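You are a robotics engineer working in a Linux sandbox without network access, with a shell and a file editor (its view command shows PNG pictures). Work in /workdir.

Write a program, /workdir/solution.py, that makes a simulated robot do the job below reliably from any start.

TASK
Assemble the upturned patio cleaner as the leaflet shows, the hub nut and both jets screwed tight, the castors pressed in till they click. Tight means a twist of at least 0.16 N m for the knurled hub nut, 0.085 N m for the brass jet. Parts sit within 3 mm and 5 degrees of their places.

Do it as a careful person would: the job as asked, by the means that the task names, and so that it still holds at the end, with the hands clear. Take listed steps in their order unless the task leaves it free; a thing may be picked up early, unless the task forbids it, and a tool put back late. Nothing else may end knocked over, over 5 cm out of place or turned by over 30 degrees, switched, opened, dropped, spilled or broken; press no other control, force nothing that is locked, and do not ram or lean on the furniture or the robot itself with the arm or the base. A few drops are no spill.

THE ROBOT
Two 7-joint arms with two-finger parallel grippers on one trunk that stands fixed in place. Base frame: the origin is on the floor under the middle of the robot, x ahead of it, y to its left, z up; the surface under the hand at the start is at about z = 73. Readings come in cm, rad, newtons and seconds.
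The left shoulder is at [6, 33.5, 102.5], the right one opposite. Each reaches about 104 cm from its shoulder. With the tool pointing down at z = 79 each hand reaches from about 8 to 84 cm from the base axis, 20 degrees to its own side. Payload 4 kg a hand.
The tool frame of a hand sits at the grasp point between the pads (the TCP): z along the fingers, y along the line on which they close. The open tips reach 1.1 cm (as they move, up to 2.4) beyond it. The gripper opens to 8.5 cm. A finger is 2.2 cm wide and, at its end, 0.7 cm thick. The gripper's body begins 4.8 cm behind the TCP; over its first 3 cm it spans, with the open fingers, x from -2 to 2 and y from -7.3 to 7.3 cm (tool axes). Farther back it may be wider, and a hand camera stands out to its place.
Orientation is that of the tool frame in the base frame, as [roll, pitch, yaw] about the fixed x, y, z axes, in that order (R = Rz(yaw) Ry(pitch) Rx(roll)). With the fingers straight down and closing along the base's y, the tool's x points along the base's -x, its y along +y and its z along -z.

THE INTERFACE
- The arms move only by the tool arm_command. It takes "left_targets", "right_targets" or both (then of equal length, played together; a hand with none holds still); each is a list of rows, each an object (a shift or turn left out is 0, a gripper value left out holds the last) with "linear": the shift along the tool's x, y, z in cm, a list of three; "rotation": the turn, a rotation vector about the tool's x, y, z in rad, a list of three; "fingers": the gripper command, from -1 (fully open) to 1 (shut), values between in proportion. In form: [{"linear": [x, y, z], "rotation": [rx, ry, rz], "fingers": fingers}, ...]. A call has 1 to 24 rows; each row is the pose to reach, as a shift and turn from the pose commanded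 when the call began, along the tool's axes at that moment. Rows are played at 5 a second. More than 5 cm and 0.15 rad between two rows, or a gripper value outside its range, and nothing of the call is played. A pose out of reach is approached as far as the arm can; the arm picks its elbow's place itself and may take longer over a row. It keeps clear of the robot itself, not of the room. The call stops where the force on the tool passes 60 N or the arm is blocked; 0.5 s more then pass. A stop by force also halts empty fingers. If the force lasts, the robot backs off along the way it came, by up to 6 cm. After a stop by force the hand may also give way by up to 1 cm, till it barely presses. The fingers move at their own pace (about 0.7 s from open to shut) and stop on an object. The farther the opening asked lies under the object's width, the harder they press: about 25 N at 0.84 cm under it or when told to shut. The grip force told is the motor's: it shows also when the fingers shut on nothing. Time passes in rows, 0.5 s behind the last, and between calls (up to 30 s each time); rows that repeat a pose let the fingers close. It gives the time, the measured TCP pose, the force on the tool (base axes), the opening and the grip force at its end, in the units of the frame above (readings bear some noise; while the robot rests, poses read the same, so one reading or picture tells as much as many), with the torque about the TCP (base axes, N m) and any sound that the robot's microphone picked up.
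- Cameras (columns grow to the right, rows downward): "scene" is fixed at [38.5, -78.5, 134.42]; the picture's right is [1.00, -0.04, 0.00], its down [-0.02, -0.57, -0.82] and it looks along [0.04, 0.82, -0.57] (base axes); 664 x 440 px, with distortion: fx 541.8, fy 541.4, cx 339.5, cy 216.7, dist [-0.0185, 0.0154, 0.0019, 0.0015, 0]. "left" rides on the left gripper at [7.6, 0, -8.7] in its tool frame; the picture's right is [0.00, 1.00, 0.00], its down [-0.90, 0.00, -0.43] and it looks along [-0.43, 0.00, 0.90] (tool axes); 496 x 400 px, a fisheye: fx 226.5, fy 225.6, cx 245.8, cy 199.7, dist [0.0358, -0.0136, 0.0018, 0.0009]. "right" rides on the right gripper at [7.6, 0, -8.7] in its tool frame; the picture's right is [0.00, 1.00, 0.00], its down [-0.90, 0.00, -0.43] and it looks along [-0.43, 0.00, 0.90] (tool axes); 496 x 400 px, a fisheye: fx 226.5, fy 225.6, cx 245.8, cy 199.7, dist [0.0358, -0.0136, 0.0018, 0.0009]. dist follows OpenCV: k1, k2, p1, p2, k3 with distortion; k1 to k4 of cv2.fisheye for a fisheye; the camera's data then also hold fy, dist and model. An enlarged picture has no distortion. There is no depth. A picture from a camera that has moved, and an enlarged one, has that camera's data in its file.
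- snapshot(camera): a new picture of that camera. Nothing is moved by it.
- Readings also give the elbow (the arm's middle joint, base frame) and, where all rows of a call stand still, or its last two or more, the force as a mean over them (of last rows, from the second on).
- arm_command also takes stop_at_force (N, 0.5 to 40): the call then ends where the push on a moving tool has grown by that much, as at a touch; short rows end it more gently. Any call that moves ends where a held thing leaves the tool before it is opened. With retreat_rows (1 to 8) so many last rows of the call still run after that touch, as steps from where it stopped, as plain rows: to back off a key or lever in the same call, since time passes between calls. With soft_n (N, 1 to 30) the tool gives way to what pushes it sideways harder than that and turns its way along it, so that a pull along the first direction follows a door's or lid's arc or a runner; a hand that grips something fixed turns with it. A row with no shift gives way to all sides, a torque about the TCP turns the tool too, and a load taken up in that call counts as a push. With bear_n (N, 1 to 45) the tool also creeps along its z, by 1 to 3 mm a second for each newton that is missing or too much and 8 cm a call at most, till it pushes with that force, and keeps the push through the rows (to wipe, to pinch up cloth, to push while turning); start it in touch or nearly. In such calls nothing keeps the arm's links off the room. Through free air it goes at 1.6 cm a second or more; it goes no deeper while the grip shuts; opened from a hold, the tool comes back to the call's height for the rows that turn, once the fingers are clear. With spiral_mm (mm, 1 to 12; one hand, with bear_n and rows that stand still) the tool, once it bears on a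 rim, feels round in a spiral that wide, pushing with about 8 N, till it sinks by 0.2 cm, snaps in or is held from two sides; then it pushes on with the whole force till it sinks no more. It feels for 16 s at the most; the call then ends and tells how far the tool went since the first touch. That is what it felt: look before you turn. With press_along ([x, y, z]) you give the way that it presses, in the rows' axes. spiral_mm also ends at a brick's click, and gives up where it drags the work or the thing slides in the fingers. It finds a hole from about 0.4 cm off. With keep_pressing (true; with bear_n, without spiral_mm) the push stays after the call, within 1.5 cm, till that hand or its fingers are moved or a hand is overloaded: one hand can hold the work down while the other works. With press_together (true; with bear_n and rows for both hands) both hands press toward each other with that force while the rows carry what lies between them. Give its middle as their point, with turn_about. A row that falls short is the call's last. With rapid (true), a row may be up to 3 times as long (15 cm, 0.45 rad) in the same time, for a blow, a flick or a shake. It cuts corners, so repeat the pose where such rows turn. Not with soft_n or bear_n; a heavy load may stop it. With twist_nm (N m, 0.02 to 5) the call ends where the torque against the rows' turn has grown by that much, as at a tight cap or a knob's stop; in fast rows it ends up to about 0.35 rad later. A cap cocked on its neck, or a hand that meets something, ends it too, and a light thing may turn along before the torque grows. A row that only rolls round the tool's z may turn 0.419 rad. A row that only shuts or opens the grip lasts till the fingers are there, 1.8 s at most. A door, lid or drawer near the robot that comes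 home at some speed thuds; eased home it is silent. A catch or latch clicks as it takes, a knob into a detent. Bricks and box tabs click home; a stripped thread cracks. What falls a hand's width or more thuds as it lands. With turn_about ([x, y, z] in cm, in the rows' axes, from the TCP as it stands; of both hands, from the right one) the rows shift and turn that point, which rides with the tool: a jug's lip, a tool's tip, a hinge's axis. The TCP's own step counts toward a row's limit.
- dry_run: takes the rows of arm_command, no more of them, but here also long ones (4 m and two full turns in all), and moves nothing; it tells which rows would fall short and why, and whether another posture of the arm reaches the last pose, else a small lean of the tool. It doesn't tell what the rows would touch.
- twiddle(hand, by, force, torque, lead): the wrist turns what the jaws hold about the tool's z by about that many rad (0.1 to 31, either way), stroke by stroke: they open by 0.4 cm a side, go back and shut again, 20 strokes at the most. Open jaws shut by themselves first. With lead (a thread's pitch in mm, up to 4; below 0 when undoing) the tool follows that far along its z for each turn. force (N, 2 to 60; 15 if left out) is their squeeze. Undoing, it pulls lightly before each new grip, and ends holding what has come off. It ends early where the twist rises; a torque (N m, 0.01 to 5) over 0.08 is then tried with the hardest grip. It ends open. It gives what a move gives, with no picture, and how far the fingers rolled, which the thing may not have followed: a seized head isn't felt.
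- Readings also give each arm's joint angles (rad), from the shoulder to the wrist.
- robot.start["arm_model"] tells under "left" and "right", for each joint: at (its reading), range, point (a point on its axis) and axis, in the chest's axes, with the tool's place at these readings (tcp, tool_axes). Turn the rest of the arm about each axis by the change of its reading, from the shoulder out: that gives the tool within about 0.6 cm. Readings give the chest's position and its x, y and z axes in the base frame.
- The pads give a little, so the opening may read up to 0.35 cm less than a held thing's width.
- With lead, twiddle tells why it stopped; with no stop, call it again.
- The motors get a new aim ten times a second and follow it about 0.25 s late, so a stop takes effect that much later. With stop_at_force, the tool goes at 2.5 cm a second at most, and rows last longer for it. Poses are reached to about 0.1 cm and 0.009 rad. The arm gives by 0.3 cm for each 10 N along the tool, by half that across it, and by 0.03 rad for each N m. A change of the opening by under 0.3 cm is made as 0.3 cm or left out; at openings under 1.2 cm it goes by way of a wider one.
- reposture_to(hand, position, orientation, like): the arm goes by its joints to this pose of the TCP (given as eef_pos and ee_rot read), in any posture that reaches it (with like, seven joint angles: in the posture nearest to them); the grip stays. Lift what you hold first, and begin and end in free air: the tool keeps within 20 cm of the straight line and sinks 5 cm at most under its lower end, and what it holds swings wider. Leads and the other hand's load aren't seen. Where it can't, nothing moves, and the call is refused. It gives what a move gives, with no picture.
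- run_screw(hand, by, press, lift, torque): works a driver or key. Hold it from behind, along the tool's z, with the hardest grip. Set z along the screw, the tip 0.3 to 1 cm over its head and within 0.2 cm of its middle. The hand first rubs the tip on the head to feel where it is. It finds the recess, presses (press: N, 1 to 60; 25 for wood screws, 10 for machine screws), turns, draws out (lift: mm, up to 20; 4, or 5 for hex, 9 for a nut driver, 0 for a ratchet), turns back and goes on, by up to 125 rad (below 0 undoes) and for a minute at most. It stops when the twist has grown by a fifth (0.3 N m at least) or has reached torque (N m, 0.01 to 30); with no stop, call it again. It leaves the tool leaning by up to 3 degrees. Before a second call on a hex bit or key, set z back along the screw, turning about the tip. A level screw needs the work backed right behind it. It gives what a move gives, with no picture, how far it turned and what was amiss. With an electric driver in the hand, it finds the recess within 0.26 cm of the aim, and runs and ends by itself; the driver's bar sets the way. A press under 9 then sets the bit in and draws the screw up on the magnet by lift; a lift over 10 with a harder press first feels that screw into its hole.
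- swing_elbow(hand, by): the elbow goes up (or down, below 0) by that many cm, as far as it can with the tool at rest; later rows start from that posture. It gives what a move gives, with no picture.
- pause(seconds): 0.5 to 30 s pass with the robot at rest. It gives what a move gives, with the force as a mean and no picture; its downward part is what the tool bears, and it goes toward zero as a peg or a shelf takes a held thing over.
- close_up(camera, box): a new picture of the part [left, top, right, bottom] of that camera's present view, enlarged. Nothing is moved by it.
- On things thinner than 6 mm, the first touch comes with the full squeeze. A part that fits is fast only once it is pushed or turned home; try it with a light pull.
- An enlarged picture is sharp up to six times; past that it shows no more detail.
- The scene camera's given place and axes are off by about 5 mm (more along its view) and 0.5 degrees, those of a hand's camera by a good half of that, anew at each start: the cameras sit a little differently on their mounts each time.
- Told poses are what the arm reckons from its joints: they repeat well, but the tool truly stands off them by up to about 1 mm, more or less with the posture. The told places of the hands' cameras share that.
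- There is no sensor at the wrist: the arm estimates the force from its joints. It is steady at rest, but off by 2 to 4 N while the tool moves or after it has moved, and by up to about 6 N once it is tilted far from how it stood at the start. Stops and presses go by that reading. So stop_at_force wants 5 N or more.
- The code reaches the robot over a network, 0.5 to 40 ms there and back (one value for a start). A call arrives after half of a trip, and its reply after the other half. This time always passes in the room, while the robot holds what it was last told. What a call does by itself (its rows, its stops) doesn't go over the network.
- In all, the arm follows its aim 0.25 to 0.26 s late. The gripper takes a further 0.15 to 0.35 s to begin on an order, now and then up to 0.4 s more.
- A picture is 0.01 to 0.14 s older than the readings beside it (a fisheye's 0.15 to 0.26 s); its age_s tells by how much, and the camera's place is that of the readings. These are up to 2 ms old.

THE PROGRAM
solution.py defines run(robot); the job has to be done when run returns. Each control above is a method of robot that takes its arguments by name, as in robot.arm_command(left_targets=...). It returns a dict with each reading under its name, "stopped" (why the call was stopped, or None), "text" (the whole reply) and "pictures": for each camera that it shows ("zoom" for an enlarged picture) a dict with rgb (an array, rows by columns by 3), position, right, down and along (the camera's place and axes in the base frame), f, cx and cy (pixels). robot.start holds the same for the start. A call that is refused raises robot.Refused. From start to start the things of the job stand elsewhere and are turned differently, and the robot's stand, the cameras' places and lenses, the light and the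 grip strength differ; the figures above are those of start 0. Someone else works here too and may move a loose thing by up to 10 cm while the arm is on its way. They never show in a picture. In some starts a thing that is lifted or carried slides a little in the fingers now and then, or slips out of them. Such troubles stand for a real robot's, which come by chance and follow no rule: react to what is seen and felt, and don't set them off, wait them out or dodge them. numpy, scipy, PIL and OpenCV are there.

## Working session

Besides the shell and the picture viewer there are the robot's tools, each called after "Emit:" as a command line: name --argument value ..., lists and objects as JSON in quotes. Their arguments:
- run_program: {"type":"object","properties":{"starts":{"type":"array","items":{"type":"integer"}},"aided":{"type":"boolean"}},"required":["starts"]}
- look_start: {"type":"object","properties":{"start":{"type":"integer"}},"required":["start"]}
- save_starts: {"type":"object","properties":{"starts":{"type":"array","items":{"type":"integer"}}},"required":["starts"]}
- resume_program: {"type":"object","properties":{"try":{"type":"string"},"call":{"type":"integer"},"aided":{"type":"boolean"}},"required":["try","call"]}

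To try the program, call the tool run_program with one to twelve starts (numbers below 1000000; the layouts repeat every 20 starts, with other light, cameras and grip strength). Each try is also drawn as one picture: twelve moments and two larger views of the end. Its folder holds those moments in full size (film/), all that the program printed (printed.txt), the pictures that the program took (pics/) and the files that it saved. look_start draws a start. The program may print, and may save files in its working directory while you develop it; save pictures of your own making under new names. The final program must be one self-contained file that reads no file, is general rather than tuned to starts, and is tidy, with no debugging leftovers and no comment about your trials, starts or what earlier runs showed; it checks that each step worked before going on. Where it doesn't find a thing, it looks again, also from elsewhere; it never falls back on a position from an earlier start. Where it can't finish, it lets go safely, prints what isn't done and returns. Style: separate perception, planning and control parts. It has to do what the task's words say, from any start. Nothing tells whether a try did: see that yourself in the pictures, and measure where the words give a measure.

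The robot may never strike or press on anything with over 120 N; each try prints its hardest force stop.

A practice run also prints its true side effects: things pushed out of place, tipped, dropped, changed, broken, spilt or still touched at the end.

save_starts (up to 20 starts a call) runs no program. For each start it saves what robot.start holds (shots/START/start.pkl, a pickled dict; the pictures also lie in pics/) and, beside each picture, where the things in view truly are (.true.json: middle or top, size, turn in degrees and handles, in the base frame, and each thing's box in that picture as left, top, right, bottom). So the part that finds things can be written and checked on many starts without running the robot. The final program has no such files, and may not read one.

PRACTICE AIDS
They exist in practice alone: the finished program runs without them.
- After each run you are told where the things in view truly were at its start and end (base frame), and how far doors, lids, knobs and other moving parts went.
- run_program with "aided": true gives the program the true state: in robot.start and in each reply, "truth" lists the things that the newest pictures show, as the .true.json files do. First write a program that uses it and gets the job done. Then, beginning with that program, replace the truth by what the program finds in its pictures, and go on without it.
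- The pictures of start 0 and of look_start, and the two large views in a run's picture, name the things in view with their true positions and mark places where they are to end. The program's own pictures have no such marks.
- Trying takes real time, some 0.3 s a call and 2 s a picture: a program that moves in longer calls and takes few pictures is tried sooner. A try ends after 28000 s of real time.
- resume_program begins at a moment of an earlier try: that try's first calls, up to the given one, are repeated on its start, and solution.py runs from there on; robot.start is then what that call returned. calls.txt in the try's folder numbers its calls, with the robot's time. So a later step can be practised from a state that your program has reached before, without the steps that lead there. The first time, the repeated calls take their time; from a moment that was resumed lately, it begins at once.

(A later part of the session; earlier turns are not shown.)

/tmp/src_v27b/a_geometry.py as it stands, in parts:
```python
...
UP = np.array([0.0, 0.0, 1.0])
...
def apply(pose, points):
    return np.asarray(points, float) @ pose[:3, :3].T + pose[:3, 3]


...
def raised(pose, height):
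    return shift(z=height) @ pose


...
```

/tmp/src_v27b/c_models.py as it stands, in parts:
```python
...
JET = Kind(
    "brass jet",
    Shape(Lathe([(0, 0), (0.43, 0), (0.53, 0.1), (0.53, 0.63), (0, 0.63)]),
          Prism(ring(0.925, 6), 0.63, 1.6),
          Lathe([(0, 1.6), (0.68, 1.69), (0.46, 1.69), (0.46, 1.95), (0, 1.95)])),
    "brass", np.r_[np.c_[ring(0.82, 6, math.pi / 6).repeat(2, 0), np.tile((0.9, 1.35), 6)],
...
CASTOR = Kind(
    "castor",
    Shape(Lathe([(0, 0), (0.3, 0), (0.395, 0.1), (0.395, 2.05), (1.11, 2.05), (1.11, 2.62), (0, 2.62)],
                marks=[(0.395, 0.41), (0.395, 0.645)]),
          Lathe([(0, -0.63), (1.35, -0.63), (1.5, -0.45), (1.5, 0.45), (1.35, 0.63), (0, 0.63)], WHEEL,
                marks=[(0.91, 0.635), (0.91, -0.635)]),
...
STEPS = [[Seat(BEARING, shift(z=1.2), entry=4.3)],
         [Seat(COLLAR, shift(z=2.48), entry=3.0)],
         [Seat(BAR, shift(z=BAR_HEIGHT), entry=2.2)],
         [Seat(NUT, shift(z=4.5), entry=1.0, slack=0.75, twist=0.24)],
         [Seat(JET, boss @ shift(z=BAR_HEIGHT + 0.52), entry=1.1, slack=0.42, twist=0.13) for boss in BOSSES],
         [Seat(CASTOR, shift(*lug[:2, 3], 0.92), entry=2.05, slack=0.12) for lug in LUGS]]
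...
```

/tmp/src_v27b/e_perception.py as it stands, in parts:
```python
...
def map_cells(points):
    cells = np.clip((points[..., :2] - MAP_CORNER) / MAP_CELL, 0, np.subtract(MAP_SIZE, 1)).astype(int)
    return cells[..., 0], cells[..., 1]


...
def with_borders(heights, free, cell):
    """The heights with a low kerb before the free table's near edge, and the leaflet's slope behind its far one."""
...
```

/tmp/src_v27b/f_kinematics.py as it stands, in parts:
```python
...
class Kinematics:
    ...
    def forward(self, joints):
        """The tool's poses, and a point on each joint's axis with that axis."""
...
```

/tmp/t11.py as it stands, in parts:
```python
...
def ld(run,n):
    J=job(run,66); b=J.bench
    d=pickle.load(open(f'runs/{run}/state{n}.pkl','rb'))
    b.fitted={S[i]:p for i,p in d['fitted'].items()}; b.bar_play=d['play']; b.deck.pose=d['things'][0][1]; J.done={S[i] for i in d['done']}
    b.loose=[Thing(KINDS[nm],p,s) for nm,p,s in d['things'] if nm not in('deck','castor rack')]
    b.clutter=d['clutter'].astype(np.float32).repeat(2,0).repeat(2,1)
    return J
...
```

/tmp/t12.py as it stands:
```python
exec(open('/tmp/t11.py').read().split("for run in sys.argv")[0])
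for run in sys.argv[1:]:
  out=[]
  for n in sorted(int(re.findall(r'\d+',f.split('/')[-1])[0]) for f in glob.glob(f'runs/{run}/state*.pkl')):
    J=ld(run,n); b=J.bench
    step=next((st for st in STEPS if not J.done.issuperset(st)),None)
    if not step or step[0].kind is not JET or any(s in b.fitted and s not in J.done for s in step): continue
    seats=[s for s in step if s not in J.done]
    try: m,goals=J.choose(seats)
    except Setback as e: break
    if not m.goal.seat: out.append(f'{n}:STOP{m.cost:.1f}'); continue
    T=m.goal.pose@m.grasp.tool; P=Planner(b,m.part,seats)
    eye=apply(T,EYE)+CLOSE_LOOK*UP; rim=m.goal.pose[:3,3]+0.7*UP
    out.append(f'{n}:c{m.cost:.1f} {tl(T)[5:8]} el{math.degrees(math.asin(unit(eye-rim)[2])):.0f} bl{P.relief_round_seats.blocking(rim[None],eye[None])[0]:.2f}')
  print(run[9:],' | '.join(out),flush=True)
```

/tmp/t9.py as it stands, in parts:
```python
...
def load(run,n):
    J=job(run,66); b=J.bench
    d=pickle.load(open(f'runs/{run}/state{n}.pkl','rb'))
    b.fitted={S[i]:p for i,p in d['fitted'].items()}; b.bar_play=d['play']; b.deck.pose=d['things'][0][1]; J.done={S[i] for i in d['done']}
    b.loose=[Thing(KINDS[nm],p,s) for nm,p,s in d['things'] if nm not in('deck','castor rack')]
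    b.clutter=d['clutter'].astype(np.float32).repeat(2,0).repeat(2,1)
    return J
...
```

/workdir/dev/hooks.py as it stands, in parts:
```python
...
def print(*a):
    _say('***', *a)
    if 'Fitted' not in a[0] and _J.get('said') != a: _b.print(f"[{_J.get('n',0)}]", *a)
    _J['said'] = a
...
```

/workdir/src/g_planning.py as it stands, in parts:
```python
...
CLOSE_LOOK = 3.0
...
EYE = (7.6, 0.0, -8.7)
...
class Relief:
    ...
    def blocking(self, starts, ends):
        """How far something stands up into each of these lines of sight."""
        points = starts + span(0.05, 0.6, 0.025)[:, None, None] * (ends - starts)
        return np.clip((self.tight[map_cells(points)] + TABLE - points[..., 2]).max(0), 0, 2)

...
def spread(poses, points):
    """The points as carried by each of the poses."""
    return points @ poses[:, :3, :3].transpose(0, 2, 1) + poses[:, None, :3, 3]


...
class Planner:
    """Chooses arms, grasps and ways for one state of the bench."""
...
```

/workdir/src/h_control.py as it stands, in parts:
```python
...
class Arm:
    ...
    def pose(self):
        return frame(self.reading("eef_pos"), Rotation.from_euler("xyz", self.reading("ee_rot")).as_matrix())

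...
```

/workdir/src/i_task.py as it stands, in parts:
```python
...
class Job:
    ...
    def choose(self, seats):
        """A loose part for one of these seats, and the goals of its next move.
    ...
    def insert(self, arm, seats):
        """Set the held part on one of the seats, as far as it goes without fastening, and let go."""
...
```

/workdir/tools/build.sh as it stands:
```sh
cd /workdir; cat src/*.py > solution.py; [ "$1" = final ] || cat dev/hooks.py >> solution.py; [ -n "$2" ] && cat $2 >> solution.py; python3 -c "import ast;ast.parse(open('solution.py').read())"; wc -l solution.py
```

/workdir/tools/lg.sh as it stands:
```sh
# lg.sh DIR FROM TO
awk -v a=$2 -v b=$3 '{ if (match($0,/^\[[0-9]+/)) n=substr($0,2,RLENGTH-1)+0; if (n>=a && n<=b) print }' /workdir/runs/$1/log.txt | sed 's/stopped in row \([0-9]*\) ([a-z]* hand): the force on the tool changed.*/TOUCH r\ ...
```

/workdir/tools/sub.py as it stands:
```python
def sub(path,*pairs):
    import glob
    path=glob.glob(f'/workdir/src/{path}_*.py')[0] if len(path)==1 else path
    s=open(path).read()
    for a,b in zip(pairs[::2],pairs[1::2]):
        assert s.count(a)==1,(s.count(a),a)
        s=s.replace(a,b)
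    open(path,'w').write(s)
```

```bash
cd /workdir && (OMP_NUM_THREADS=1 python3 /tmp/t12.py $(cd runs; ls -d 046_start13[2-6]) > /tmp/a.txt 2>&1 &  OMP_NUM_THREADS=1 python3 /tmp/t12.py $(cd runs; ls -d 046_start13[7-9] 046_start144 046_start150) > /tmp/b.txt 2>&1; wait); cat /tmp/a.txt /tmp/b.txt | cut -c1-220
```

```text
132 307:STOP4.1 | 325:c2.0 35d el31 bl0.00 | 400:c3.6 55u el74 bl0.00
133 264:c2.4 55u el74 bl0.00 | 335:c2.9 55u el74 bl0.00
134 231:c2.9 55d el15 bl0.36 | 329:c1.3 13u el71 bl0.00
135 228:c2.1 55u el74 bl0.00 | 309:STOP3.2 | 335:c2.1 35d el31 bl0.00 | 393:STOP3.7 | 411:c2.0 55u el74 bl0.00
136 295:c2.1 55u el74 bl0.00 | 371:STOP3.1 | 393:c2.0 55u el74 bl0.00
137 310:c2.2 35d el31 bl0.00 | 367:STOP3.7 | 385:c2.0 35d el31 bl0.00
138 228:c2.1 55u el74 bl0.00 | 315:c2.4 55u el74 bl0.00
139 314:c2.0 35d el31 bl0.00 | 374:c2.9 35d el31 bl0.00
144 323:c2.6 55u el74 bl0.00 | 380:STOP3.2 | 404:c2.1 35d el31 bl0.00
150 449:c2.3 55u el74 bl0.00 | 510:STOP6.3 | 528:c2.0 55u el74 bl0.00 | 595:c2.8 46d el23 bl0.00 | 671:c2.2 45d el23 bl0.00
```

```bash
cd /workdir && cat > /tmp/t13.py <<'E'
exec(open('/tmp/t11.py').read().split("for run in sys.argv")[0])
for run in sys.argv[1:]:
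  out=[]
  for n in sorted(int(re.findall(r'\d+',f.split('/')[-1])[0]) for f in glob.glob(f'runs/{run}/state*.pkl')):
    J=ld(run,n); b=J.bench
    step=next((st for st in STEPS if not J.done.issuperset(st)),None)
    if not step or step[0].kind not in (JET,CASTOR) or any(s in b.fitted and s not in J.done for s in step): continue
    seats=[s for s in step if s not in J.done]
    try: m,goals=J.choose(seats)
    except Setback as e: break
    if not m.goal.seat: out.append(f'{n}:S{m.cost:.1f}'); continue
    T=m.goal.pose@m.grasp.tool; P=Planner(b,m.part,seats)
    eye=apply(T,EYE)+CLOSE_LOOK*UP; rim=m.goal.pose[:3,3]+(m.goal.seat.entry-.4)*UP
    out.append(f'{n}:{m.part.kind.name[0]}{m.cost:.1f} {tl(T)[5:8]} {P.relief_round_seats.blocking(rim[None],eye[None])[0]:.1f}')
  print(run[9:],' | '.join(out),flush=True)
E
run2(){ (OMP_NUM_THREADS=1 python3 /tmp/t13.py $(cd runs; ls -d 046_start13[4-6]) > /tmp/a.txt 2>&1 &  OMP_NUM_THREADS=1 python3 /tmp/t13.py $(cd runs; ls -d 046_start13[7-9] 046_start144) > /tmp/b.txt 2>&1; wait); cat /tmp/a.txt /tmp/b.txt | cut -c1-260; }
run2
python3 - <<'E'
import sys; sys.path.insert(0,'tools')
from sub import sub
sub('g','''            tools = [raised(goal.pose @ tool, goal.seat.slack if goal.seat else 0.0) for goal in goals]
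            costs = self.costs(arm, tools, grasp.width, 1.0, at_seat=goals[0].seat is not None)
            costs += [goal.cost for goal in goals]
''','''            seat = goals[0].seat
            tools = np.array([raised(goal.pose @ tool, seat.slack if seat else 0.0) for goal in goals])
            costs = self.costs(arm, tools, grasp.width, 1.0, at_seat=seat is not None)
            costs += [goal.cost for goal in goals]
            if seat:
                rims = np.array([goal.pose[:3, 3] for goal in goals]) + (seat.entry - 0.4) * UP
                eyes = spread(tools, np.array([EYE]))[:, 0] + (CLOSE_LOOK - seat.slack) * UP
                costs += 6 * np.minimum(self.relief_round_seats.blocking(rims, eyes), 0.4)
''')
E
run2
```

```text
134 231:b2.9 55d 0.4 | 329:b1.3 13u 0.0
135 228:b2.1 55u 0.0 | 309:S3.2 | 335:b2.1 35d 0.0 | 393:S3.7 | 411:b2.0 55u 0.0 | 509:c2.3 36d 0.0 | 578:c2.4 37d 0.0 | 643:c3.0 38d 0.0 | 726:S2.9 | 744:c2.1 37d 0.0
136 295:b2.1 55u 0.0 | 371:S3.1 | 393:b2.0 55u 0.0 | 466:c2.3 58u 0.0 | 532:c2.8 36d 0.0 | 616:S3.8 | 637:S3.8 | 654:c2.1 47d 0.0 | 730:S3.8 | 764:c2.5 47u 0.0 | 833:S4.7 | 855:c2.2 37d 0.0
137 310:b2.2 35d 0.0 | 367:S3.7 | 385:b2.0 35d 0.0 | 458:c1.9 58u 0.0 | 509:c2.2 38d 0.0 | 577:c4.2 33d 1.1 | 646:S4.5 | 669:c3.3 57d 0.0
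138 228:b2.1 55u 0.0 | 315:b2.4 55u 0.0 | 419:c2.4 57u 0.0 | 489:c2.7 57d 0.0 | 556:c2.9 57d 0.0 | 621:S4.1 | 642:c2.2 47d 0.0
139 314:b2.0 35d 0.0 | 374:b2.9 35d 0.0 | 449:c2.3 46d 0.0 | 514:c2.9 58u 0.0 | 583:S3.9 | 600:c3.0 57u 0.0 | 669:S3.4 | 691:c2.0 37d 0.0
144 323:b2.6 55u 0.0 | 380:S3.2 | 404:b2.1 35d 0.0 | 488:c0.5 0u  0.0 | 549:c2.8 57d 0.0 | 619:S3.9 | 638:c2.5 37d 0.0 | 709:S4.8 | 728:c2.5 37d 0.0
134 231:S2.2 | 329:b1.3 13u 0.0
135 228:b2.1 55u 0.0 | 309:S3.2 | 335:b2.1 35d 0.0 | 393:S3.7 | 411:b2.0 55u 0.0 | 509:c2.3 36d 0.0 | 578:c2.4 37d 0.0 | 643:c3.0 38d 0.0 | 726:S2.9 | 744:c2.1 37d 0.0
136 295:b2.1 55u 0.0 | 371:S3.1 | 393:b2.0 55u 0.0 | 466:c2.3 58u 0.0 | 532:c2.8 36d 0.0 | 616:S3.8 | 637:S3.8 | 654:c2.1 47d 0.0 | 730:S3.8 | 764:c2.5 47u 0.0 | 833:S4.7 | 855:c2.2 37d 0.0
137 310:b2.2 35d 0.0 | 367:S3.7 | 385:b2.0 35d 0.0 | 458:c1.9 58u 0.0 | 509:c2.2 38d 0.0 | 577:S4.4 | 646:S4.5 | 669:c3.3 57d 0.0
138 228:b2.1 55u 0.0 | 315:b2.4 55u 0.0 | 419:c2.4 57u 0.0 | 489:c2.7 57d 0.0 | 556:c2.9 57d 0.0 | 621:S4.1 | 642:c2.2 47d 0.0
139 314:b2.0 35d 0.0 | 374:b2.9 35d 0.0 | 449:c2.3 46d 0.0 | 514:c2.9 58u 0.0 | 583:S3.9 | 600:c3.0 57u 0.0 | 669:S3.4 | 691:c2.0 37d 0.0
144 323:b2.6 55u 0.0 | 380:S3.2 | 404:b2.1 35d 0.0 | 488:c0.5 0u  0.0 | 549:c2.8 57d 0.0 | 619:S3.9 | 638:c2.5 37d 0.0 | 709:S4.8 | 728:c2.5 37d 0.0
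```

```bash
cd /workdir && sh tools/build.sh && python3 tools/lint.py && cp -r src /tmp/src_v28
```

```text
2754 solution.py
unused arg edges eye
unused arg edges eye
['# Geometry', '# Solids', "# What the things look like (cm; z runs up from each part's lowest face as it is fitted)", '# Perception: matching shapes to pictures', '# Perception: finding the things', '# Planning', '# Control', '# The job', '    # Getting about', '    # Looking', '    # Handling', '    # The steps']
```

Emit:
run_program --starts '[154,152,153]' --aided true

```text
start 154: the program ran to its end; ended at 1427 s after 745 calls; force stops 0; side effects: none; picture: runs/047_start154/film.png
truly, at the start (base frame, cm): patio cleaner deck middle [48.0, 8.5, 75.9], turned -90.0 degrees; ball bearing middle [58.0, 25.8, 73.6], turned 81.0 degrees; seal collar middle [50.6, 25.6, 73.4], turned -77.0 degrees; spray bar middle [42.6, 32.7, 73.6], turned 173.0 degrees; knurled hub nut middle [29.3, 15.5, 73.7], turned 125.0 degrees; castor middle [63.9, -7.3, 74.0], turned -91.0 degrees; castor middle [32.3, -17.4, 74.0], turned -113.0 degrees; castor middle [30.4, -2.0, 74.0], turned 61.0 degrees; castor middle [64.1, 7.2, 74.0], turned -176.0 degrees; brass jet middle [51.9, -14.1, 73.8], turned -150.0 degrees; brass jet middle [39.8, -14.1, 73.8], turned 61.0 degrees; hollow dowel middle [56.5, -24.0, 73.6], turned -90.0 degrees; cup seal middle [49.8, -23.8, 73.4], turned -90.0 degrees; hollow dowel middle [56.5, -30.5, 73.6], turned -90.0 degrees; seal retainer middle [49.7, -30.4, 73.5], turned -90.0 degrees; cup seal middle [42.9, -24.1, 73.4], turned -90.0 degrees
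truly, at the end (base frame, cm): patio cleaner deck middle [48.0, 8.5, 75.9], turned -90.0 degrees; ball bearing middle [48.0, 8.5, 74.8], turned 61.0 degrees; seal collar middle [48.0, 8.5, 75.9], turned -91.0 degrees; spray bar middle [48.1, 8.5, 76.9], turned 90.0 degrees; knurled hub nut middle [48.0, 8.5, 78.3], turned 113.0 degrees; castor middle [57.9, -2.0, 76.9], turned -90.0 degrees; castor middle [57.9, 17.8, 76.9], turned -90.0 degrees; castor middle [38.1, 17.8, 76.9], turned -90.0 degrees; castor middle [38.1, -2.0, 76.9], turned -89.0 degrees; brass jet middle [48.1, 0.7, 77.9], turned 180.0 degrees; brass jet middle [48.0, 16.3, 77.9], turned 180.0 degrees; alloy pump head middle [36.0, -47.0, 75.5], turned -90.0 degrees; brown mailer right front ear middle [31.4, 51.0, 73.1], turned to -0.0 degrees (shut 90.0, open 0.0); brown mailer right outer wall middle [38.7, 49.8, 73.1], turned to -0.0 degrees (shut 90.0, open 0.0); brown mailer right wall top middle [38.7, 46.7, 73.1], turned to -0.0 degrees (shut 90.0, open 0.0); brown mailer right inner wall middle [38.7, 43.7, 73.1], turned to -0.0 degrees (shut 90.0, open 0.0)
truly, parts that move: brown mailer right inner wall turns from 90 (shut) to 0 (open) degrees: -0 at the start, -0 to -0 on the way, -0 at the end; brown mailer right lid wing turns from 90 (shut) to 0 (open) degrees: 0 at the start, 0 to 0 on the way, 0 at the end; brown mailer right wall top turns from 90 (shut) to 0 (open) degrees: -0 at the start, -0 to -0 on the way, -0 at the end; brown mailer right outer wall turns from 90 (shut) to 0 (open) degrees: -0 at the start, -0 to -0 on the way, -0 at the end; brown mailer right front ear turns from 90 (shut) to 0 (open) degrees: -0 at the start, -0 to -0 on the way, -0 at the end; brown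 mailer right back ear turns from 90 (shut) to 0 (open) degrees: 0 at the start, 0 to 0 on the way, 0 at the end; brown mailer front wall turns from 90 (shut) to 0 (open) degrees: 0 at the start, 0 to 0 on the way, 0 at the end
[745] The patio cleaner is assembled.

start 152: the program ran to its end; ended at 1404 s after 766 calls; force stops 0; side effects: none; picture: runs/047_start152/film.png
truly, at the start (base frame, cm): patio cleaner deck middle [44.4, 3.6, 75.9], turned 178.0 degrees; ball bearing middle [61.5, -4.3, 73.6], turned 102.0 degrees; seal collar middle [63.1, 21.1, 73.4], turned -22.0 degrees; spray bar middle [48.1, 21.1, 73.6], turned -13.0 degrees; knurled hub nut middle [59.2, 5.5, 73.7], turned -101.0 degrees; castor middle [31.1, -20.4, 74.0], turned 28.0 degrees; castor middle [46.1, -14.2, 74.0], turned 60.0 degrees; castor middle [40.5, -25.3, 74.0], turned -72.0 degrees; castor middle [52.8, -22.5, 74.0], turned -131.0 degrees; brass jet middle [59.6, -17.3, 73.8], turned 57.0 degrees; brass jet middle [28.8, -8.0, 73.8], turned 133.0 degrees; grease tin middle [53.5, 32.3, 73.8], turned -75.0 degrees; brown mailer right inner wall middle [38.7, 33.7, 73.1], turned to -0.0 degrees (shut 90.0, open 0.0); brown mailer right wall top middle [38.7, 36.7, 73.1], turned to -0.0 degrees (shut 90.0, open 0.0); brown mailer right back ear middle [46.0, 41.0, 73.1], turned to 0.0 degrees (shut 90.0, open 0.0); brown mailer right lid wing middle [53.4, 41.8, 73.1], turned to 0.0 degrees (shut 90.0, open 0.0)
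truly, at the end (base frame, cm): patio cleaner deck middle [44.2, 3.9, 75.9], turned 176.0 degrees; ball bearing middle [44.3, 3.9, 74.8], turned 124.0 degrees; seal collar middle [44.2, 3.9, 75.9], turned -53.0 degrees; spray bar middle [44.3, 3.8, 76.9], turned -4.0 degrees; knurled hub nut middle [44.2, 3.9, 78.3], turned -114.0 degrees; castor middle [54.1, -6.7, 76.9], turned -5.0 degrees; castor middle [35.6, 14.3, 76.9], turned -4.0 degrees; castor middle [55.4, 13.1, 76.9], turned -4.0 degrees; castor middle [34.3, -5.4, 76.9], turned -3.0 degrees; brass jet middle [36.5, 4.4, 77.9], turned -123.0 degrees; brass jet middle [52.0, 3.3, 77.9], turned 101.0 degrees; alloy pump head middle [36.0, -57.0, 75.5], turned -90.0 degrees; brown mailer front wall middle [31.3, 51.5, 73.1], turned to 0.0 degrees (shut 90.0, open 0.0); brown mailer middle [38.7, 51.5, 73.1], turned -90.0 degrees; brown mailer right front ear middle [31.4, 41.0, 73.1], turned to -0.0 degrees (shut 90.0, open 0.0); seal retainer middle [36.5, -40.2, 73.5], turned -90.0 degrees
truly, parts that move: brown mailer right inner wall turns from 90 (shut) to 0 (open) degrees: -0 at the start, -0 to -0 on the way, -0 at the end; brown mailer right wall top turns from 90 (shut) to 0 (open) degrees: -0 at the start, -0 to -0 on the way, -0 at the end; brown mailer right back ear turns from 90 (shut) to 0 (open) degrees: 0 at the start, 0 to 0 on the way, 0 at the end; brown mailer right lid wing turns from 90 (shut) to 0 (open) degrees: 0 at the start, 0 to 0 on the way, 0 at the end; brown mailer right outer wall turns from 90 (shut) to 0 (open) degrees: -0 at the start, -0 to -0 on the way, -0 at the end; brown mailer right front ear turns from 90 (shut) to 0 (open) degrees: -0 at the start, -0 to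 -0 on the way, -0 at the end; brown mailer front wall turns from 90 (shut) to 0 (open) degrees: 0 at the start, 0 to 0 on the way, 0 at the end; brown mailer left front ear turns from 90 (shut) to 0 (open) degrees: -0 at the start, -0 to -0 on the way, -0 at the end
[109] Setback: the blue collar isn't where it was seen
[766] The patio cleaner is assembled.

start 153: the program ran to its end; ended at 1409 s after 798 calls; force stops 0; side effects: none; picture: runs/047_start153/film.png
truly, at the start (base frame, cm): patio cleaner deck middle [48.8, 7.4, 75.9], turned -90.0 degrees; ball bearing middle [53.4, 26.1, 73.6], turned -31.0 degrees; seal collar middle [32.2, 6.8, 73.4], turned 167.0 degrees; spray bar middle [44.6, 34.9, 73.6], turned 11.0 degrees; knurled hub nut middle [32.3, 15.8, 73.7], turned -124.0 degrees; castor middle [35.6, 26.5, 74.0], turned 61.0 degrees; castor middle [31.2, -0.8, 74.0], turned 99.0 degrees; castor middle [57.5, -12.0, 74.0], turned -108.0 degrees; castor middle [32.1, -12.5, 74.0], turned -20.0 degrees; brass jet middle [51.1, -15.9, 73.8], turned -28.0 degrees; brass jet middle [38.2, -13.6, 73.8], turned -88.0 degrees; cup seal middle [49.8, -23.8, 73.4], turned -90.0 degrees; hollow dowel middle [56.5, -24.0, 73.6], turned -90.0 degrees; cup seal middle [42.9, -24.1, 73.4], turned -90.0 degrees; seal retainer middle [49.7, -30.4, 73.5], turned -90.0 degrees; grease tin middle [53.5, 42.3, 73.8], turned -75.0 degrees
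truly, at the end (base frame, cm): patio cleaner deck middle [48.7, 6.7, 75.9], turned -90.0 degrees; ball bearing middle [48.7, 6.7, 74.8], turned -45.0 degrees; seal collar middle [48.7, 6.7, 75.9], turned -177.0 degrees; spray bar middle [48.7, 6.7, 76.9], turned -90.0 degrees; knurled hub nut middle [48.7, 6.7, 78.3], turned -106.0 degrees; castor middle [58.6, -3.8, 76.9], turned -90.0 degrees; castor middle [38.8, -3.8, 76.9], turned -90.0 degrees; castor middle [38.8, 16.0, 76.9], turned -90.0 degrees; castor middle [58.6, 16.0, 76.9], turned -89.0 degrees; brass jet middle [48.7, 14.5, 77.9], turned -180.0 degrees; brass jet middle [48.7, -1.1, 77.9], turned -16.0 degrees; alloy pump head middle [36.0, -47.0, 75.5], turned -90.0 degrees; brown mailer right front ear middle [31.4, 51.0, 73.1], turned to -0.0 degrees (shut 90.0, open 0.0); brown mailer right outer wall middle [38.7, 49.8, 73.1], turned to -0.0 degrees (shut 90.0, open 0.0); brown mailer right wall top middle [38.7, 46.7, 73.1], turned to -0.0 degrees (shut 90.0, open 0.0); brown mailer right inner wall middle [38.7, 43.7, 73.1], turned to -0.0 degrees (shut 90.0, open 0.0)
truly, parts that move: brown mailer right inner wall turns from 90 (shut) to 0 (open) degrees: -0 at the start, -0 to -0 on the way, -0 at the end; brown mailer right wall top turns from 90 (shut) to 0 (open) degrees: -0 at the start, -0 to -0 on the way, -0 at the end; brown mailer right outer wall turns from 90 (shut) to 0 (open) degrees: -0 at the start, -0 to -0 on the way, -0 at the end; brown mailer right front ear turns from 90 (shut) to 0 (open) degrees: -0 at the start, -0 to -0 on the way, -0 at the end; brown mailer right back ear turns from 90 (shut) to 0 (open) degrees: 0 at the start, 0 to 0 on the way, 0 at the end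; brown mailer right lid wing turns from 90 (shut) to 0 (open) degrees: 0 at the start, 0 to 0 on the way, 0 at the end; brown mailer front wall turns from 90 (shut) to 0 (open) degrees: 0 at the start, 0 to 0 on the way, 0 at the end
[640] Setback: the fingers missed the castor
[798] The patio cleaner is assembled.
```

```bash
cd /workdir; sh tools/lg.sh 047_start153 600 665 190; grep -c REFUSED runs/047*/log.txt
```

```text
[604] seat s0.23 [ 0. -0.03 0.02 0. 0. -0. ] deckz 72.95 | deck s0.64 [ 0. 0.01 -0.01 0. ] play 0.2
[604] stance castor [-0.13 0.01 -0.3 ] lean 0.008 yaw 0 s0.78
[604] *** Fitted: castor
[604] CHOOSE castor [ 57.35 -12.03 73.92] right cost 4.17 w5.96 grasp 0.85 spare 1.4 pick tilt 0d camyaw 86 place tilt 1d camyaw 165 [ 57.93 -15.19 74.07] STOPOVER
[612] part castor s0.83 lean 92 [ 57.48 -12.1 73.93] [ 0.13 -0.07 0.01 0. 0.01 -0.01]
[616] part castor s0.76 lean 92 [ 57.46 -12.06 73.94] [-0.02 0.04 0.01 -0. -0. -0. ]
[625] TRUE castor [ 56.9 -17.9 74. ] -29.0 tilt 92
[626] CHOOSE castor [ 57. -18. 73.93] right cost 2.54 w3.00 grasp 0.71 spare 1.4 pick tilt 55u camyaw 53 place tilt 37d camyaw -180 [38.71 16.78 73.85] seat
[632] part castor s0.86 lean 92 [ 56.87 -17.98 73.94] [-0.13 0.02 0.01 0. 0.01 0.01]
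[636] part castor s0.84 lean 92 [ 56.88 -17.94 73.96] [ 0.01 0.05 0.02 0. -0. -0. ]
[638] {'sf': 7.0} [56.09, -19.79, 76.6] F [-2.1, -3.0, -0.9] gap 4.45 the right wrist leant on something, up to 48 N | hardest press of base, trunk or arm so far: 37 N | stops so far: 1 | st
[640] *** Setback: the fingers missed the castor
[641] TRUE castor [ 57.1 -18.4 74. ] -44.0 tilt 92
runs/047_start152/log.txt:0
runs/047_start153/log.txt:0
runs/047_start154/log.txt:0
```

```bash
cd /workdir && grep -h "leant" runs/047_start153/log.txt; grep -l "leant\|hardest press" runs/*/log.txt; cat runs/047_start153/printed.txt; sed -n 625,642p runs/047_start153/calls.txt; ls runs/047_start153/film runs/047_start153/pics | head -40 | tr '\n' ' '
```

```text
[638 1228s c107]    arm_command {'stop_at_force': 7.0} [56.09, -19.79, 76.6] F [-2.1, -3.0, -0.9] gap 4.45 the right wrist leant on something, up to 48 N | hardest press of base, trunk or arm so far: 37 N | stops so far: 1 | stopped in row 7 (right hand): the arm was blocked (hand on something outside); the commanded pose is now the measured one
runs/047_start153/log.txt
[640] Setback: the fingers missed the castor
[798] The patio cleaner is assembled.
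625 1208.8 s arm_command
626 1210.2 s arm_command
627 1211.6 s arm_command
628 1213.6 s reposture_to
629 1215.5 s reposture_to
630 1216.8 s arm_command
631 1217.8 s pause
632 1217.8 s close_up
633 1222.1 s arm_command
634 1223.6 s arm_command
635 1224.6 s pause
636 1224.6 s close_up
637 1226.0 s arm_command
638 1228.0 s arm_command
639 1229.3 s arm_command
640 1230.7 s arm_command
641 1232.5 s arm_command
642 1234.2 s arm_command
runs/047_start153/film: 00_0s.png 01_30s.png 02_97s.png 03_126s.png 04_162s.png 05_226s.png 06_346s.png 07_562s.png 08_719s.png 09_940s.png 10_1289s.png 11_1409s.png  runs/047_start153/pics: 000_left.json 000_left.png 000_right.json 000_right.png 000_scene.json 000_scene.png 008_zoom.json 008_zoom.png 009_zoom.json 009_zoom.png 010_zoom.json 010_zoom.png 011_zoom.json 011_zoom.png 012_zoom.json 012_zoom.png 013_zoom.json 013_zoom.png 014_zoom.json 014_zoom.png 017_zoom.json 017_zoom.png 018_zoom.json 018_zoom.png 019_zoom.json 
```

```bash
cd /workdir && python3 - <<'E'
import cv2,numpy as np
r='runs/047_start153/'
a=cv2.imread(r+'pics/000_scene.png'); b=cv2.imread(r+'film/10_1289s.png'); print(a.shape,b.shape)
b=cv2.resize(b,(int(b.shape[1]*a.shape[0]/b.shape[0]),a.shape[0]))
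cv2.imwrite('/tmp/m.png',np.hstack([a,b]))
E
```

```text
(440, 664, 3) (400, 640, 3)
```

View /tmp/m.png

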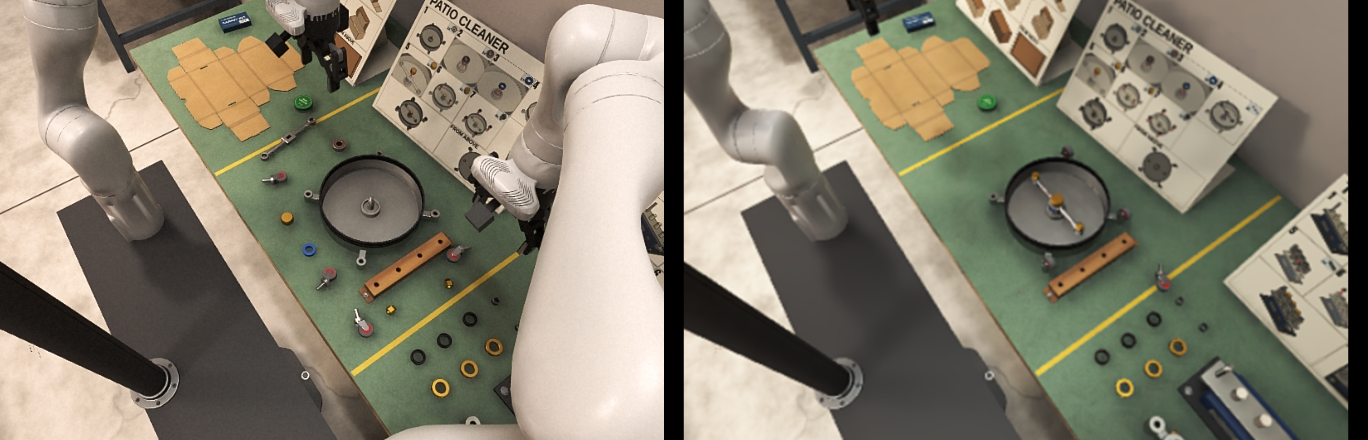

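```bash
cd /workdir && cp solution.py /tmp/sol_keep.py && cat > solution.py <<'E'
import cv2
def run(robot):
    s=robot.start
    print({k:v for k,v in s.items() if k.startswith('right')}); print(s['text'][-600:])
    for c in ('scene','right','left'):
        p=robot.snapshot(camera=c)['pictures'][c]; cv2.imwrite(f'snap_{c}.png',p['rgb'][:,:,::-1])
E
```

```text
(no output)
```

Emit:
resume_program --try "047_start153" --call 638

```text
start 153: the program ran to its end; ended at 1228 s after 3 calls; force stops 0; side effects: none; picture: runs/048_start153/film.png
truly, at the start (base frame, cm): patio cleaner deck middle [48.8, 7.4, 75.9], turned -90.0 degrees; ball bearing middle [53.4, 26.1, 73.6], turned -31.0 degrees; seal collar middle [32.2, 6.8, 73.4], turned 167.0 degrees; spray bar middle [44.6, 34.9, 73.6], turned 11.0 degrees; knurled hub nut middle [32.3, 15.8, 73.7], turned -124.0 degrees; castor middle [35.6, 26.5, 74.0], turned 61.0 degrees; castor middle [31.2, -0.8, 74.0], turned 99.0 degrees; castor middle [57.5, -12.0, 74.0], turned -108.0 degrees; castor middle [32.1, -12.5, 74.0], turned -20.0 degrees; brass jet middle [51.1, -15.9, 73.8], turned -28.0 degrees; brass jet middle [38.2, -13.6, 73.8], turned -88.0 degrees; cup seal middle [49.8, -23.8, 73.4], turned -90.0 degrees; hollow dowel middle [56.5, -24.0, 73.6], turned -90.0 degrees; cup seal middle [42.9, -24.1, 73.4], turned -90.0 degrees; seal retainer middle [49.7, -30.4, 73.5], turned -90.0 degrees; grease tin middle [53.5, 42.3, 73.8], turned -75.0 degrees
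truly, at the end (base frame, cm): patio cleaner deck middle [48.7, 6.7, 75.9], turned -90.0 degrees; ball bearing middle [48.7, 6.7, 74.8], turned -45.0 degrees; seal collar middle [48.7, 6.7, 75.9], turned -177.0 degrees; spray bar middle [48.7, 6.7, 76.9], turned -90.0 degrees; knurled hub nut middle [48.7, 6.7, 78.3], turned -106.0 degrees; castor middle [58.6, -3.8, 76.9], turned -90.0 degrees; castor middle [38.8, -3.8, 76.9], turned -90.0 degrees; castor middle [56.9, -17.9, 74.0], turned -29.0 degrees; castor middle [58.6, 16.0, 76.9], turned -89.0 degrees; brass jet middle [48.7, 14.5, 77.9], turned -179.0 degrees; brass jet middle [48.7, -1.1, 77.9], turned -15.0 degrees; hollow dowel middle [56.5, -24.0, 73.6], turned -90.0 degrees; cup seal middle [49.8, -23.8, 73.4], turned -90.0 degrees; seal retainer middle [49.7, -30.4, 73.5], turned -90.0 degrees; cup seal middle [42.9, -24.1, 73.4], turned -90.0 degrees; seal retainer middle [43.1, -30.7, 73.5], turned -90.0 degrees
truly, parts that move: brown mailer right inner wall turns from 90 (shut) to 0 (open) degrees: -0 at the start, -0 to -0 on the way, -0 at the end; brown mailer right wall top turns from 90 (shut) to 0 (open) degrees: -0 at the start, -0 to -0 on the way, -0 at the end; brown mailer right outer wall turns from 90 (shut) to 0 (open) degrees: -0 at the start, -0 to -0 on the way, -0 at the end; brown mailer right front ear turns from 90 (shut) to 0 (open) degrees: -0 at the start, -0 to -0 on the way, -0 at the end; brown mailer right back ear turns from 90 (shut) to 0 (open) degrees: 0 at the start, 0 to 0 on the way, 0 at the end; brown mailer right lid wing turns from 90 (shut) to 0 (open) degrees: 0 at the start, 0 to 0 on the way, 0 at the end
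{'right_eef_pos': [56.08, -19.79, 76.61], 'right_ee_rot': [-3.002, -0.967, 0.96], 'right_wrist_force': [-2.1, -3.0, -0.9], 'right_torque': [0.32, -0.39, 0.06], 'right_finger_gap': 4.45, 'right_gripper_force': 0.1, 'right_joint angles': [-0.885, 1.375, -1.0, 1.958, 0.016, 0.087, 1.543], 'right_elbow': [31.39, -65.39, 111.2], "right joints allow a turn about the tool's z of": [5.934, -2.793]}
, -3.0, -0.9]
right_torque: [0.32, -0.39, 0.06]
right_finger_gap: 4.45
right_gripper_force: 0.1
right_joint angles: [-0.885, 1.375, -1.0, 1.958, 0.016, 0.087, 1.543]
right_elbow: [31.39, -65.39, 111.2]
right joints allow a turn about the tool's z of: [5.934, -2.793]
the right wrist leant on something, up to 48 N
chest position: [0.0, 0.0, 102.48]
chest axes: [[1.0, 0.0, 0.0], [0.0, 1.0, 0.0], [0.0, 0.0, 1.0]]
hardest press of base, trunk or arm so far: 37 N
stops so far: 1
stopped in row 7 (right hand): the arm was blocked (hand on something outside); the commanded pose is now the measured one
```

```bash
cd /workdir && cp /tmp/sol_keep.py solution.py && python3 - <<'E'
import cv2,numpy as np
r='runs/048_start153/'
a=cv2.imread(r+'snap_scene.png'); b=cv2.imread(r+'snap_left.png'); c=cv2.imread(r+'snap_right.png')
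f=lambda b: cv2.resize(b,(int(b.shape[1]*a.shape[0]/b.shape[0]),a.shape[0]))
cv2.imwrite('/tmp/m.png',np.hstack([a,f(b),f(c)]))
E
cat runs/047_start153/pics/000_scene.json | tr -d ' \n' | cut -c1-400
```

```text
{"position":[12.18,-32.17,161.44],"right":[0.8194,-0.5732,0.0],"down":[-0.4968,-0.7102,-0.4989],"along":[0.2859,0.4088,-0.8667],"f":463.6,"cx":339.5,"cy":216.7,"fy":463.3,"dist":[-0.0185,0.0154,0.0019,0.0015,0],"model":"radial","age_s":0.059}
```

View /tmp/m.png

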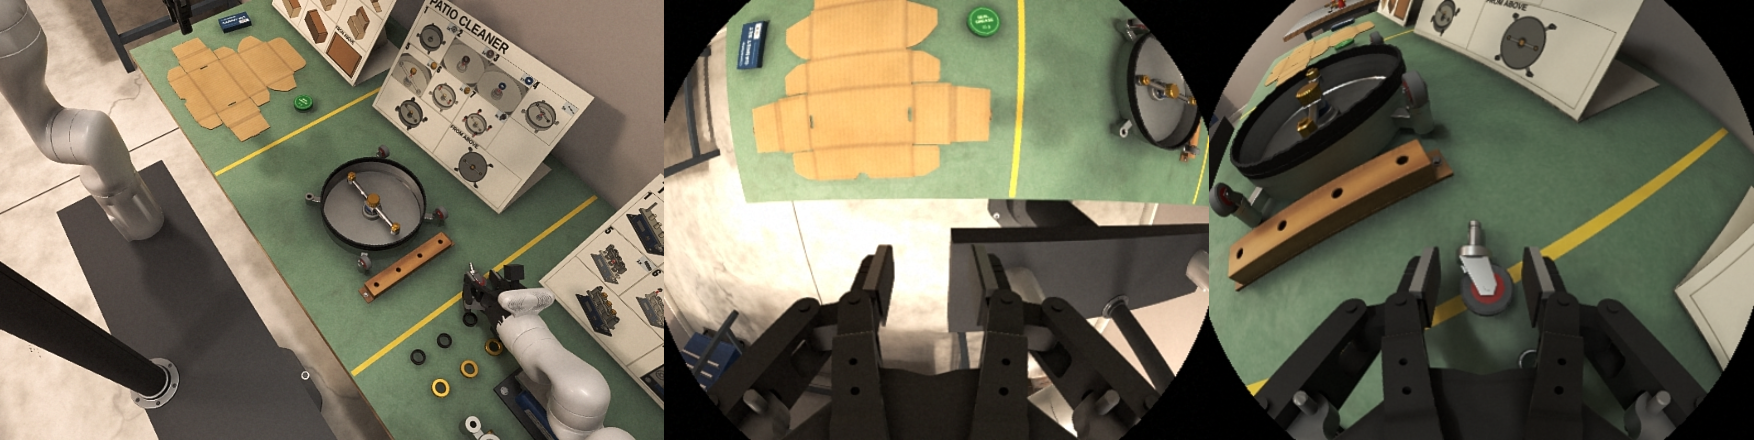

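```bash
cd /workdir && python3 - <<'E'
import json,glob,collections
seen={}
for s in range(20):
    for f in glob.glob(f'shots/{s}/**/*.true.json',recursive=True):
        d=json.load(open(f)); d=d if isinstance(d,list) else d.get('things',d)
        for t in d:
            p=t.get('centre') or t.get('middle') or t.get('top'); sz=t.get('size')
            if p and sz and p[2]+sz[2]/2>79.5: seen.setdefault((t['name'],tuple(sz)),set()).add((s,tuple(round(x) for x in p)))
for k,v in seen.items(): print(k,sorted(v)[:5],len(v))
E
cat > /tmp/t14.py <<'E'
exec(open('/tmp/t11.py').read().split("for run in sys.argv")[0])
J=ld('047_start153',626); c=J.bench.clutter
print('    ',*[f'{y:3d}' for y in range(-66,-26,2)])
for x in range(28,66,2): print(x,' ',*[f'{c[map_cells(np.array([x,y,0.]))]:3.0f}' for y in range(-66,-26,2)])
K=J.arms[1].kinematics; p,pts,ax=K.forward(np.array([[-0.885, 1.375, -1.0, 1.958, 0.016, 0.087, 1.543]])); print(pts[0],p[0,:3,3])
E
python3 /tmp/t14.py
```

```text
('leaflet', (42.0, 19.3, 26.5)) [(1, (78, 2, 86)), (4, (74, 1, 86)), (11, (69, -3, 86)), (17, (73, 6, 86)), (19, (75, -8, 86))] 5
     -66 -64 -62 -60 -58 -56 -54 -52 -50 -48 -46 -44 -42 -40 -38 -36 -34 -32 -30 -28
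28    12  12  12  12  12  12   6   0   0   0   0   0   0   0   0   0   0   0   0   0
30    12  12  12  12  12  12   8   0   0   0   0   0   0   0   0   0   0   0   0   0
32    12  12  12  12  12  12   8   5   0   0   0   0   0   0   0   0   0   0   0   0
34    12  12  12  12  11   9   7   4   2   2   2   2   1   0   0   0   0   0   0   0
36    12  12  12  10   6   5   4   3   2   2   2   2   2   2   0   0   0   1   1   0
38    12  12  12  10   1   0   0   0   0   0   0   0   0   0   0   0   0   0   0   0
40    12  12  12  12   3   0   0   0   0   0   0   0   0   0   0   0   0   0   0   0
42    12  12  12  12   6   0   0   0   0   0   0   0   0   0   0   0   0   1   1   0
44    12  12  12  12   9   2   1   1   2   2   0   0   0   0   0   0   0   0   0   0
46    12  12  12  12  12   5   4   4  11   8   8   8   8   8   6   0   0   0   0   0
48    12  12  12  12  15   8   7   7  11  11   9   9   9   9   8   0   0   0   0   0
50    12  12  12  12  18  10  10  10  11  11   9   9   9   9   9   0   0   1   1   0
52    12  12  12  12  21  13  13  13  10   9   9   9   9   9   7   0   0   0   0   0
54    12  12  12  12  24  16  16  16   5   5   5   5   5   5   4   0   0   0   0   0
56    12  12  12  12  27  19  19  19   0   0   0   0   0   0   0   0   0   0   0   0
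58    12  12  12  12  28  22  21  21   0   0   0   0   0   0   0   0   0   0   0   0
60    12  12  12  12  28  25  24  24   0   0   0   0   0   0   0   0   0   0   0   0
62    12  12  12  12  28  28  27  27   1   0   0   0   0   0   0   0   0   0   0   0
64    12  12  12  12  28  28  28  28   3   0   0   0   0   0   0   0   0   0   0   0
[[  6.   -33.02  89.63]
 [  5.58 -33.36 102.47]
 [ 18.17 -49.72 106.56]
 [ 31.44 -65.39 111.18]
 [ 40.6  -50.39  99.94]
 [ 45.16 -42.92  93.98]
 [ 51.1  -30.38  84.59]] [ 56.13 -19.76  76.62]
```

```bash
cd /workdir && python3 - <<'E'
import cv2,numpy as np,json,glob
out=[]
for f in sorted(glob.glob('runs/047_start153/pics/0[3-6]*_zoom.json')):
    d=json.load(open(f)); p=np.array(d['position']); 
    if p[1]>-20 or d['f']>450: continue
    im=cv2.imread(f[:-4]+'png'); print(f,p,d['f'],im.shape); out.append(im)
ims=[cv2.resize(i,(600,600)) for i in out[:3]]
cv2.imwrite('/tmp/m.png',np.hstack(ims))
E
ls runs/047_start153/pics | wc -l
```

```text
runs/047_start153/pics/045_zoom.json [ 35.02 -28.01 106.69] 326.5 (496, 496, 3)
runs/047_start153/pics/052_zoom.json [ 59.02 -28.09 106.65] 326.5 (496, 496, 3)
534
```

View /tmp/m.png

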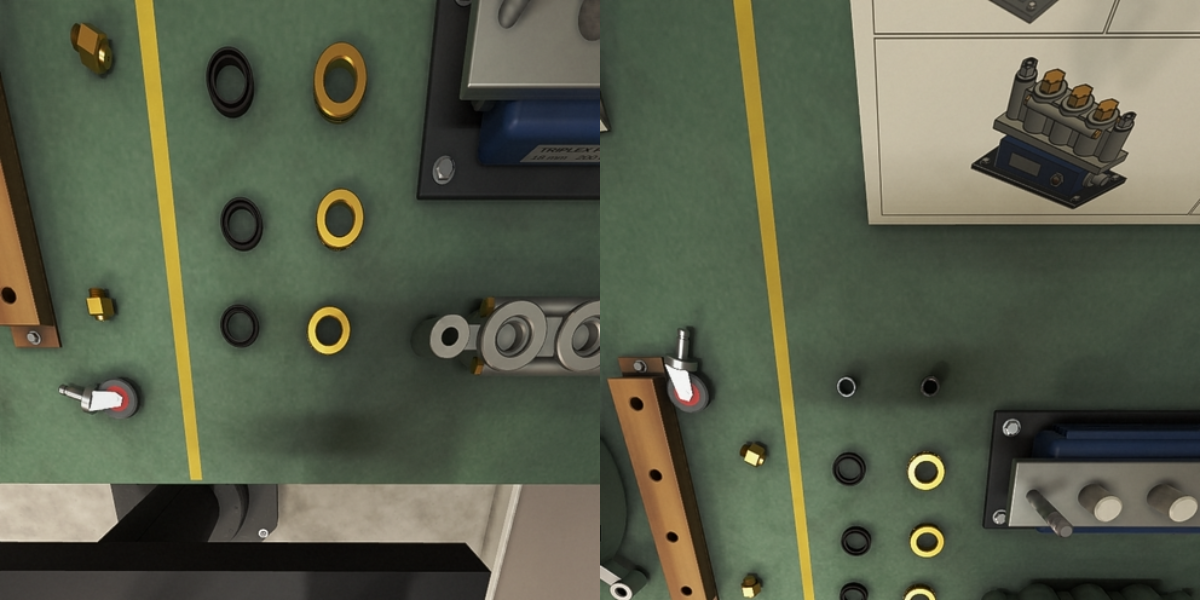

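```bash
cd /workdir && python3 - <<'E'
import sys; sys.path.insert(0,'tools')
from sub import sub
sub('e','''    heights = with_borders(np.minimum(heights, 1.3 + 0.3 * girth ** 2), free, cell)
''','''    heights = np.minimum(heights, 1.3 + 0.3 * girth ** 2)
    heights = with_borders(np.where(heights > 2.0, THIN_TOPS * heights, heights), free, cell)
''','LEAFLET_TOP = 28.0\n','LEAFLET_TOP = 28.0\nTHIN_TOPS = 1.8\n',
'''    """Upper bounds for the heights of all else on the table: what no picture shows to be free air."""
''','''    """Upper bounds for the heights of all else on the table: what no picture shows to be free air.

    Thin studs and posts don't show in this, so all that isn't flat counts as taller than it looks.
    """
''')
sub('c','((-5.0, -5.0, -36.0), (5.0, 5.0, -17.5))]','((-5.0, -5.0, -24.0), (5.0, 5.0, -17.5)), ((-6.5, -6.5, -37.0), (6.5, 6.5, -24.0))]')
E
cat > /tmp/t15.py <<'E'
exec(open('/tmp/t11.py').read().split("for run in sys.argv")[0])
def scaled(c):
    far=(np.diff(c,axis=0,prepend=0)>0.2).cumsum(0)
    slope=np.zeros_like(c,bool); slope[:-8]=(np.abs((c[8:]-c[:-8])-8*.2*1.45)<.1)|(c[:-8]>=27); slope=np.maximum.accumulate(slope,0)
    return np.where((c>2)&~slope,c*1.8,c).astype(np.float32)
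for run in sys.argv[1:]:
  out=[]
  for n in sorted(int(re.findall(r'\d+',f.split('/')[-1])[0]) for f in glob.glob(f'runs/{run}/state*.pkl')):
    J=ld(run,n); b=J.bench
    step=next((st for st in STEPS if not J.done.issuperset(st)),None)
    if not step or step[0].kind not in (JET,CASTOR) or any(s in b.fitted and s not in J.done for s in step): continue
    seats=[s for s in step if s not in J.done]; r=[]
    for k in range(2):
        if k: b.clutter=scaled(b.clutter)
        try: m,goals=J.choose(seats)
        except Setback as e: break
        r.append(f"{'' if m.goal.seat else 'S'}{m.cost:.1f}")
    if not r: break
    out.append(f'{n}:'+('>'.join(r) if r[0]!=r[-1] else r[0]))
  print(run[9:],' | '.join(out),flush=True)
E
(OMP_NUM_THREADS=1 python3 /tmp/t15.py $(cd runs; ls -d 047_start15[23] 046_start135 ) > /tmp/a.txt 2>&1 &  OMP_NUM_THREADS=1 python3 /tmp/t15.py $(cd runs; ls -d 047_start154 046_start13[6-7]) > /tmp/b.txt 2>&1; wait); cat /tmp/a.txt /tmp/b.txt | cut -c1-260
```

```text
135 228:2.1 | 309:S3.2 | 335:2.1 | 393:S3.7 | 411:2.0 | 509:2.3 | 578:2.9 | 643:3.0 | 726:S2.9 | 744:2.1
152 307:3.3 | 367:4.4>S3.7 | 386:4.1>S3.7 | 458:1.8>2.2 | 525:2.3 | 582:S4.3 | 602:2.1 | 669:S4.3 | 693:2.1
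153 231:2.4 | 290:2.9 | 395:2.8 | 466:3.5 | 538:4.0 | 604:S3.9>S4.1 | 626:2.9>S3.8 | 705:2.8>S4.0
136 295:2.1 | 371:S3.1 | 393:2.0 | 466:2.3>2.9 | 532:2.8>2.9 | 616:S3.8 | 637:S3.8 | 654:2.1 | 730:S3.8 | 764:2.5 | 833:S4.7 | 855:2.2
137 310:2.2 | 367:S3.7 | 385:2.0 | 458:2.2 | 509:2.2 | 577:S4.4 | 646:S4.5 | 669:3.3
154 233:2.0 | 293:S2.3 | 314:2.0 | 388:2.4 | 458:S3.4 | 478:2.3 | 550:S4.0 | 568:3.2 | 638:S3.1 | 658:2.3
```

```bash
cd /workdir && sh tools/build.sh && python3 tools/lint.py | head -3 && rm -rf /tmp/src_v29 && cp -r src /tmp/src_v29
```

```text
2759 solution.py
long find_clutter 35
unused arg edges eye
unused arg edges eye
```

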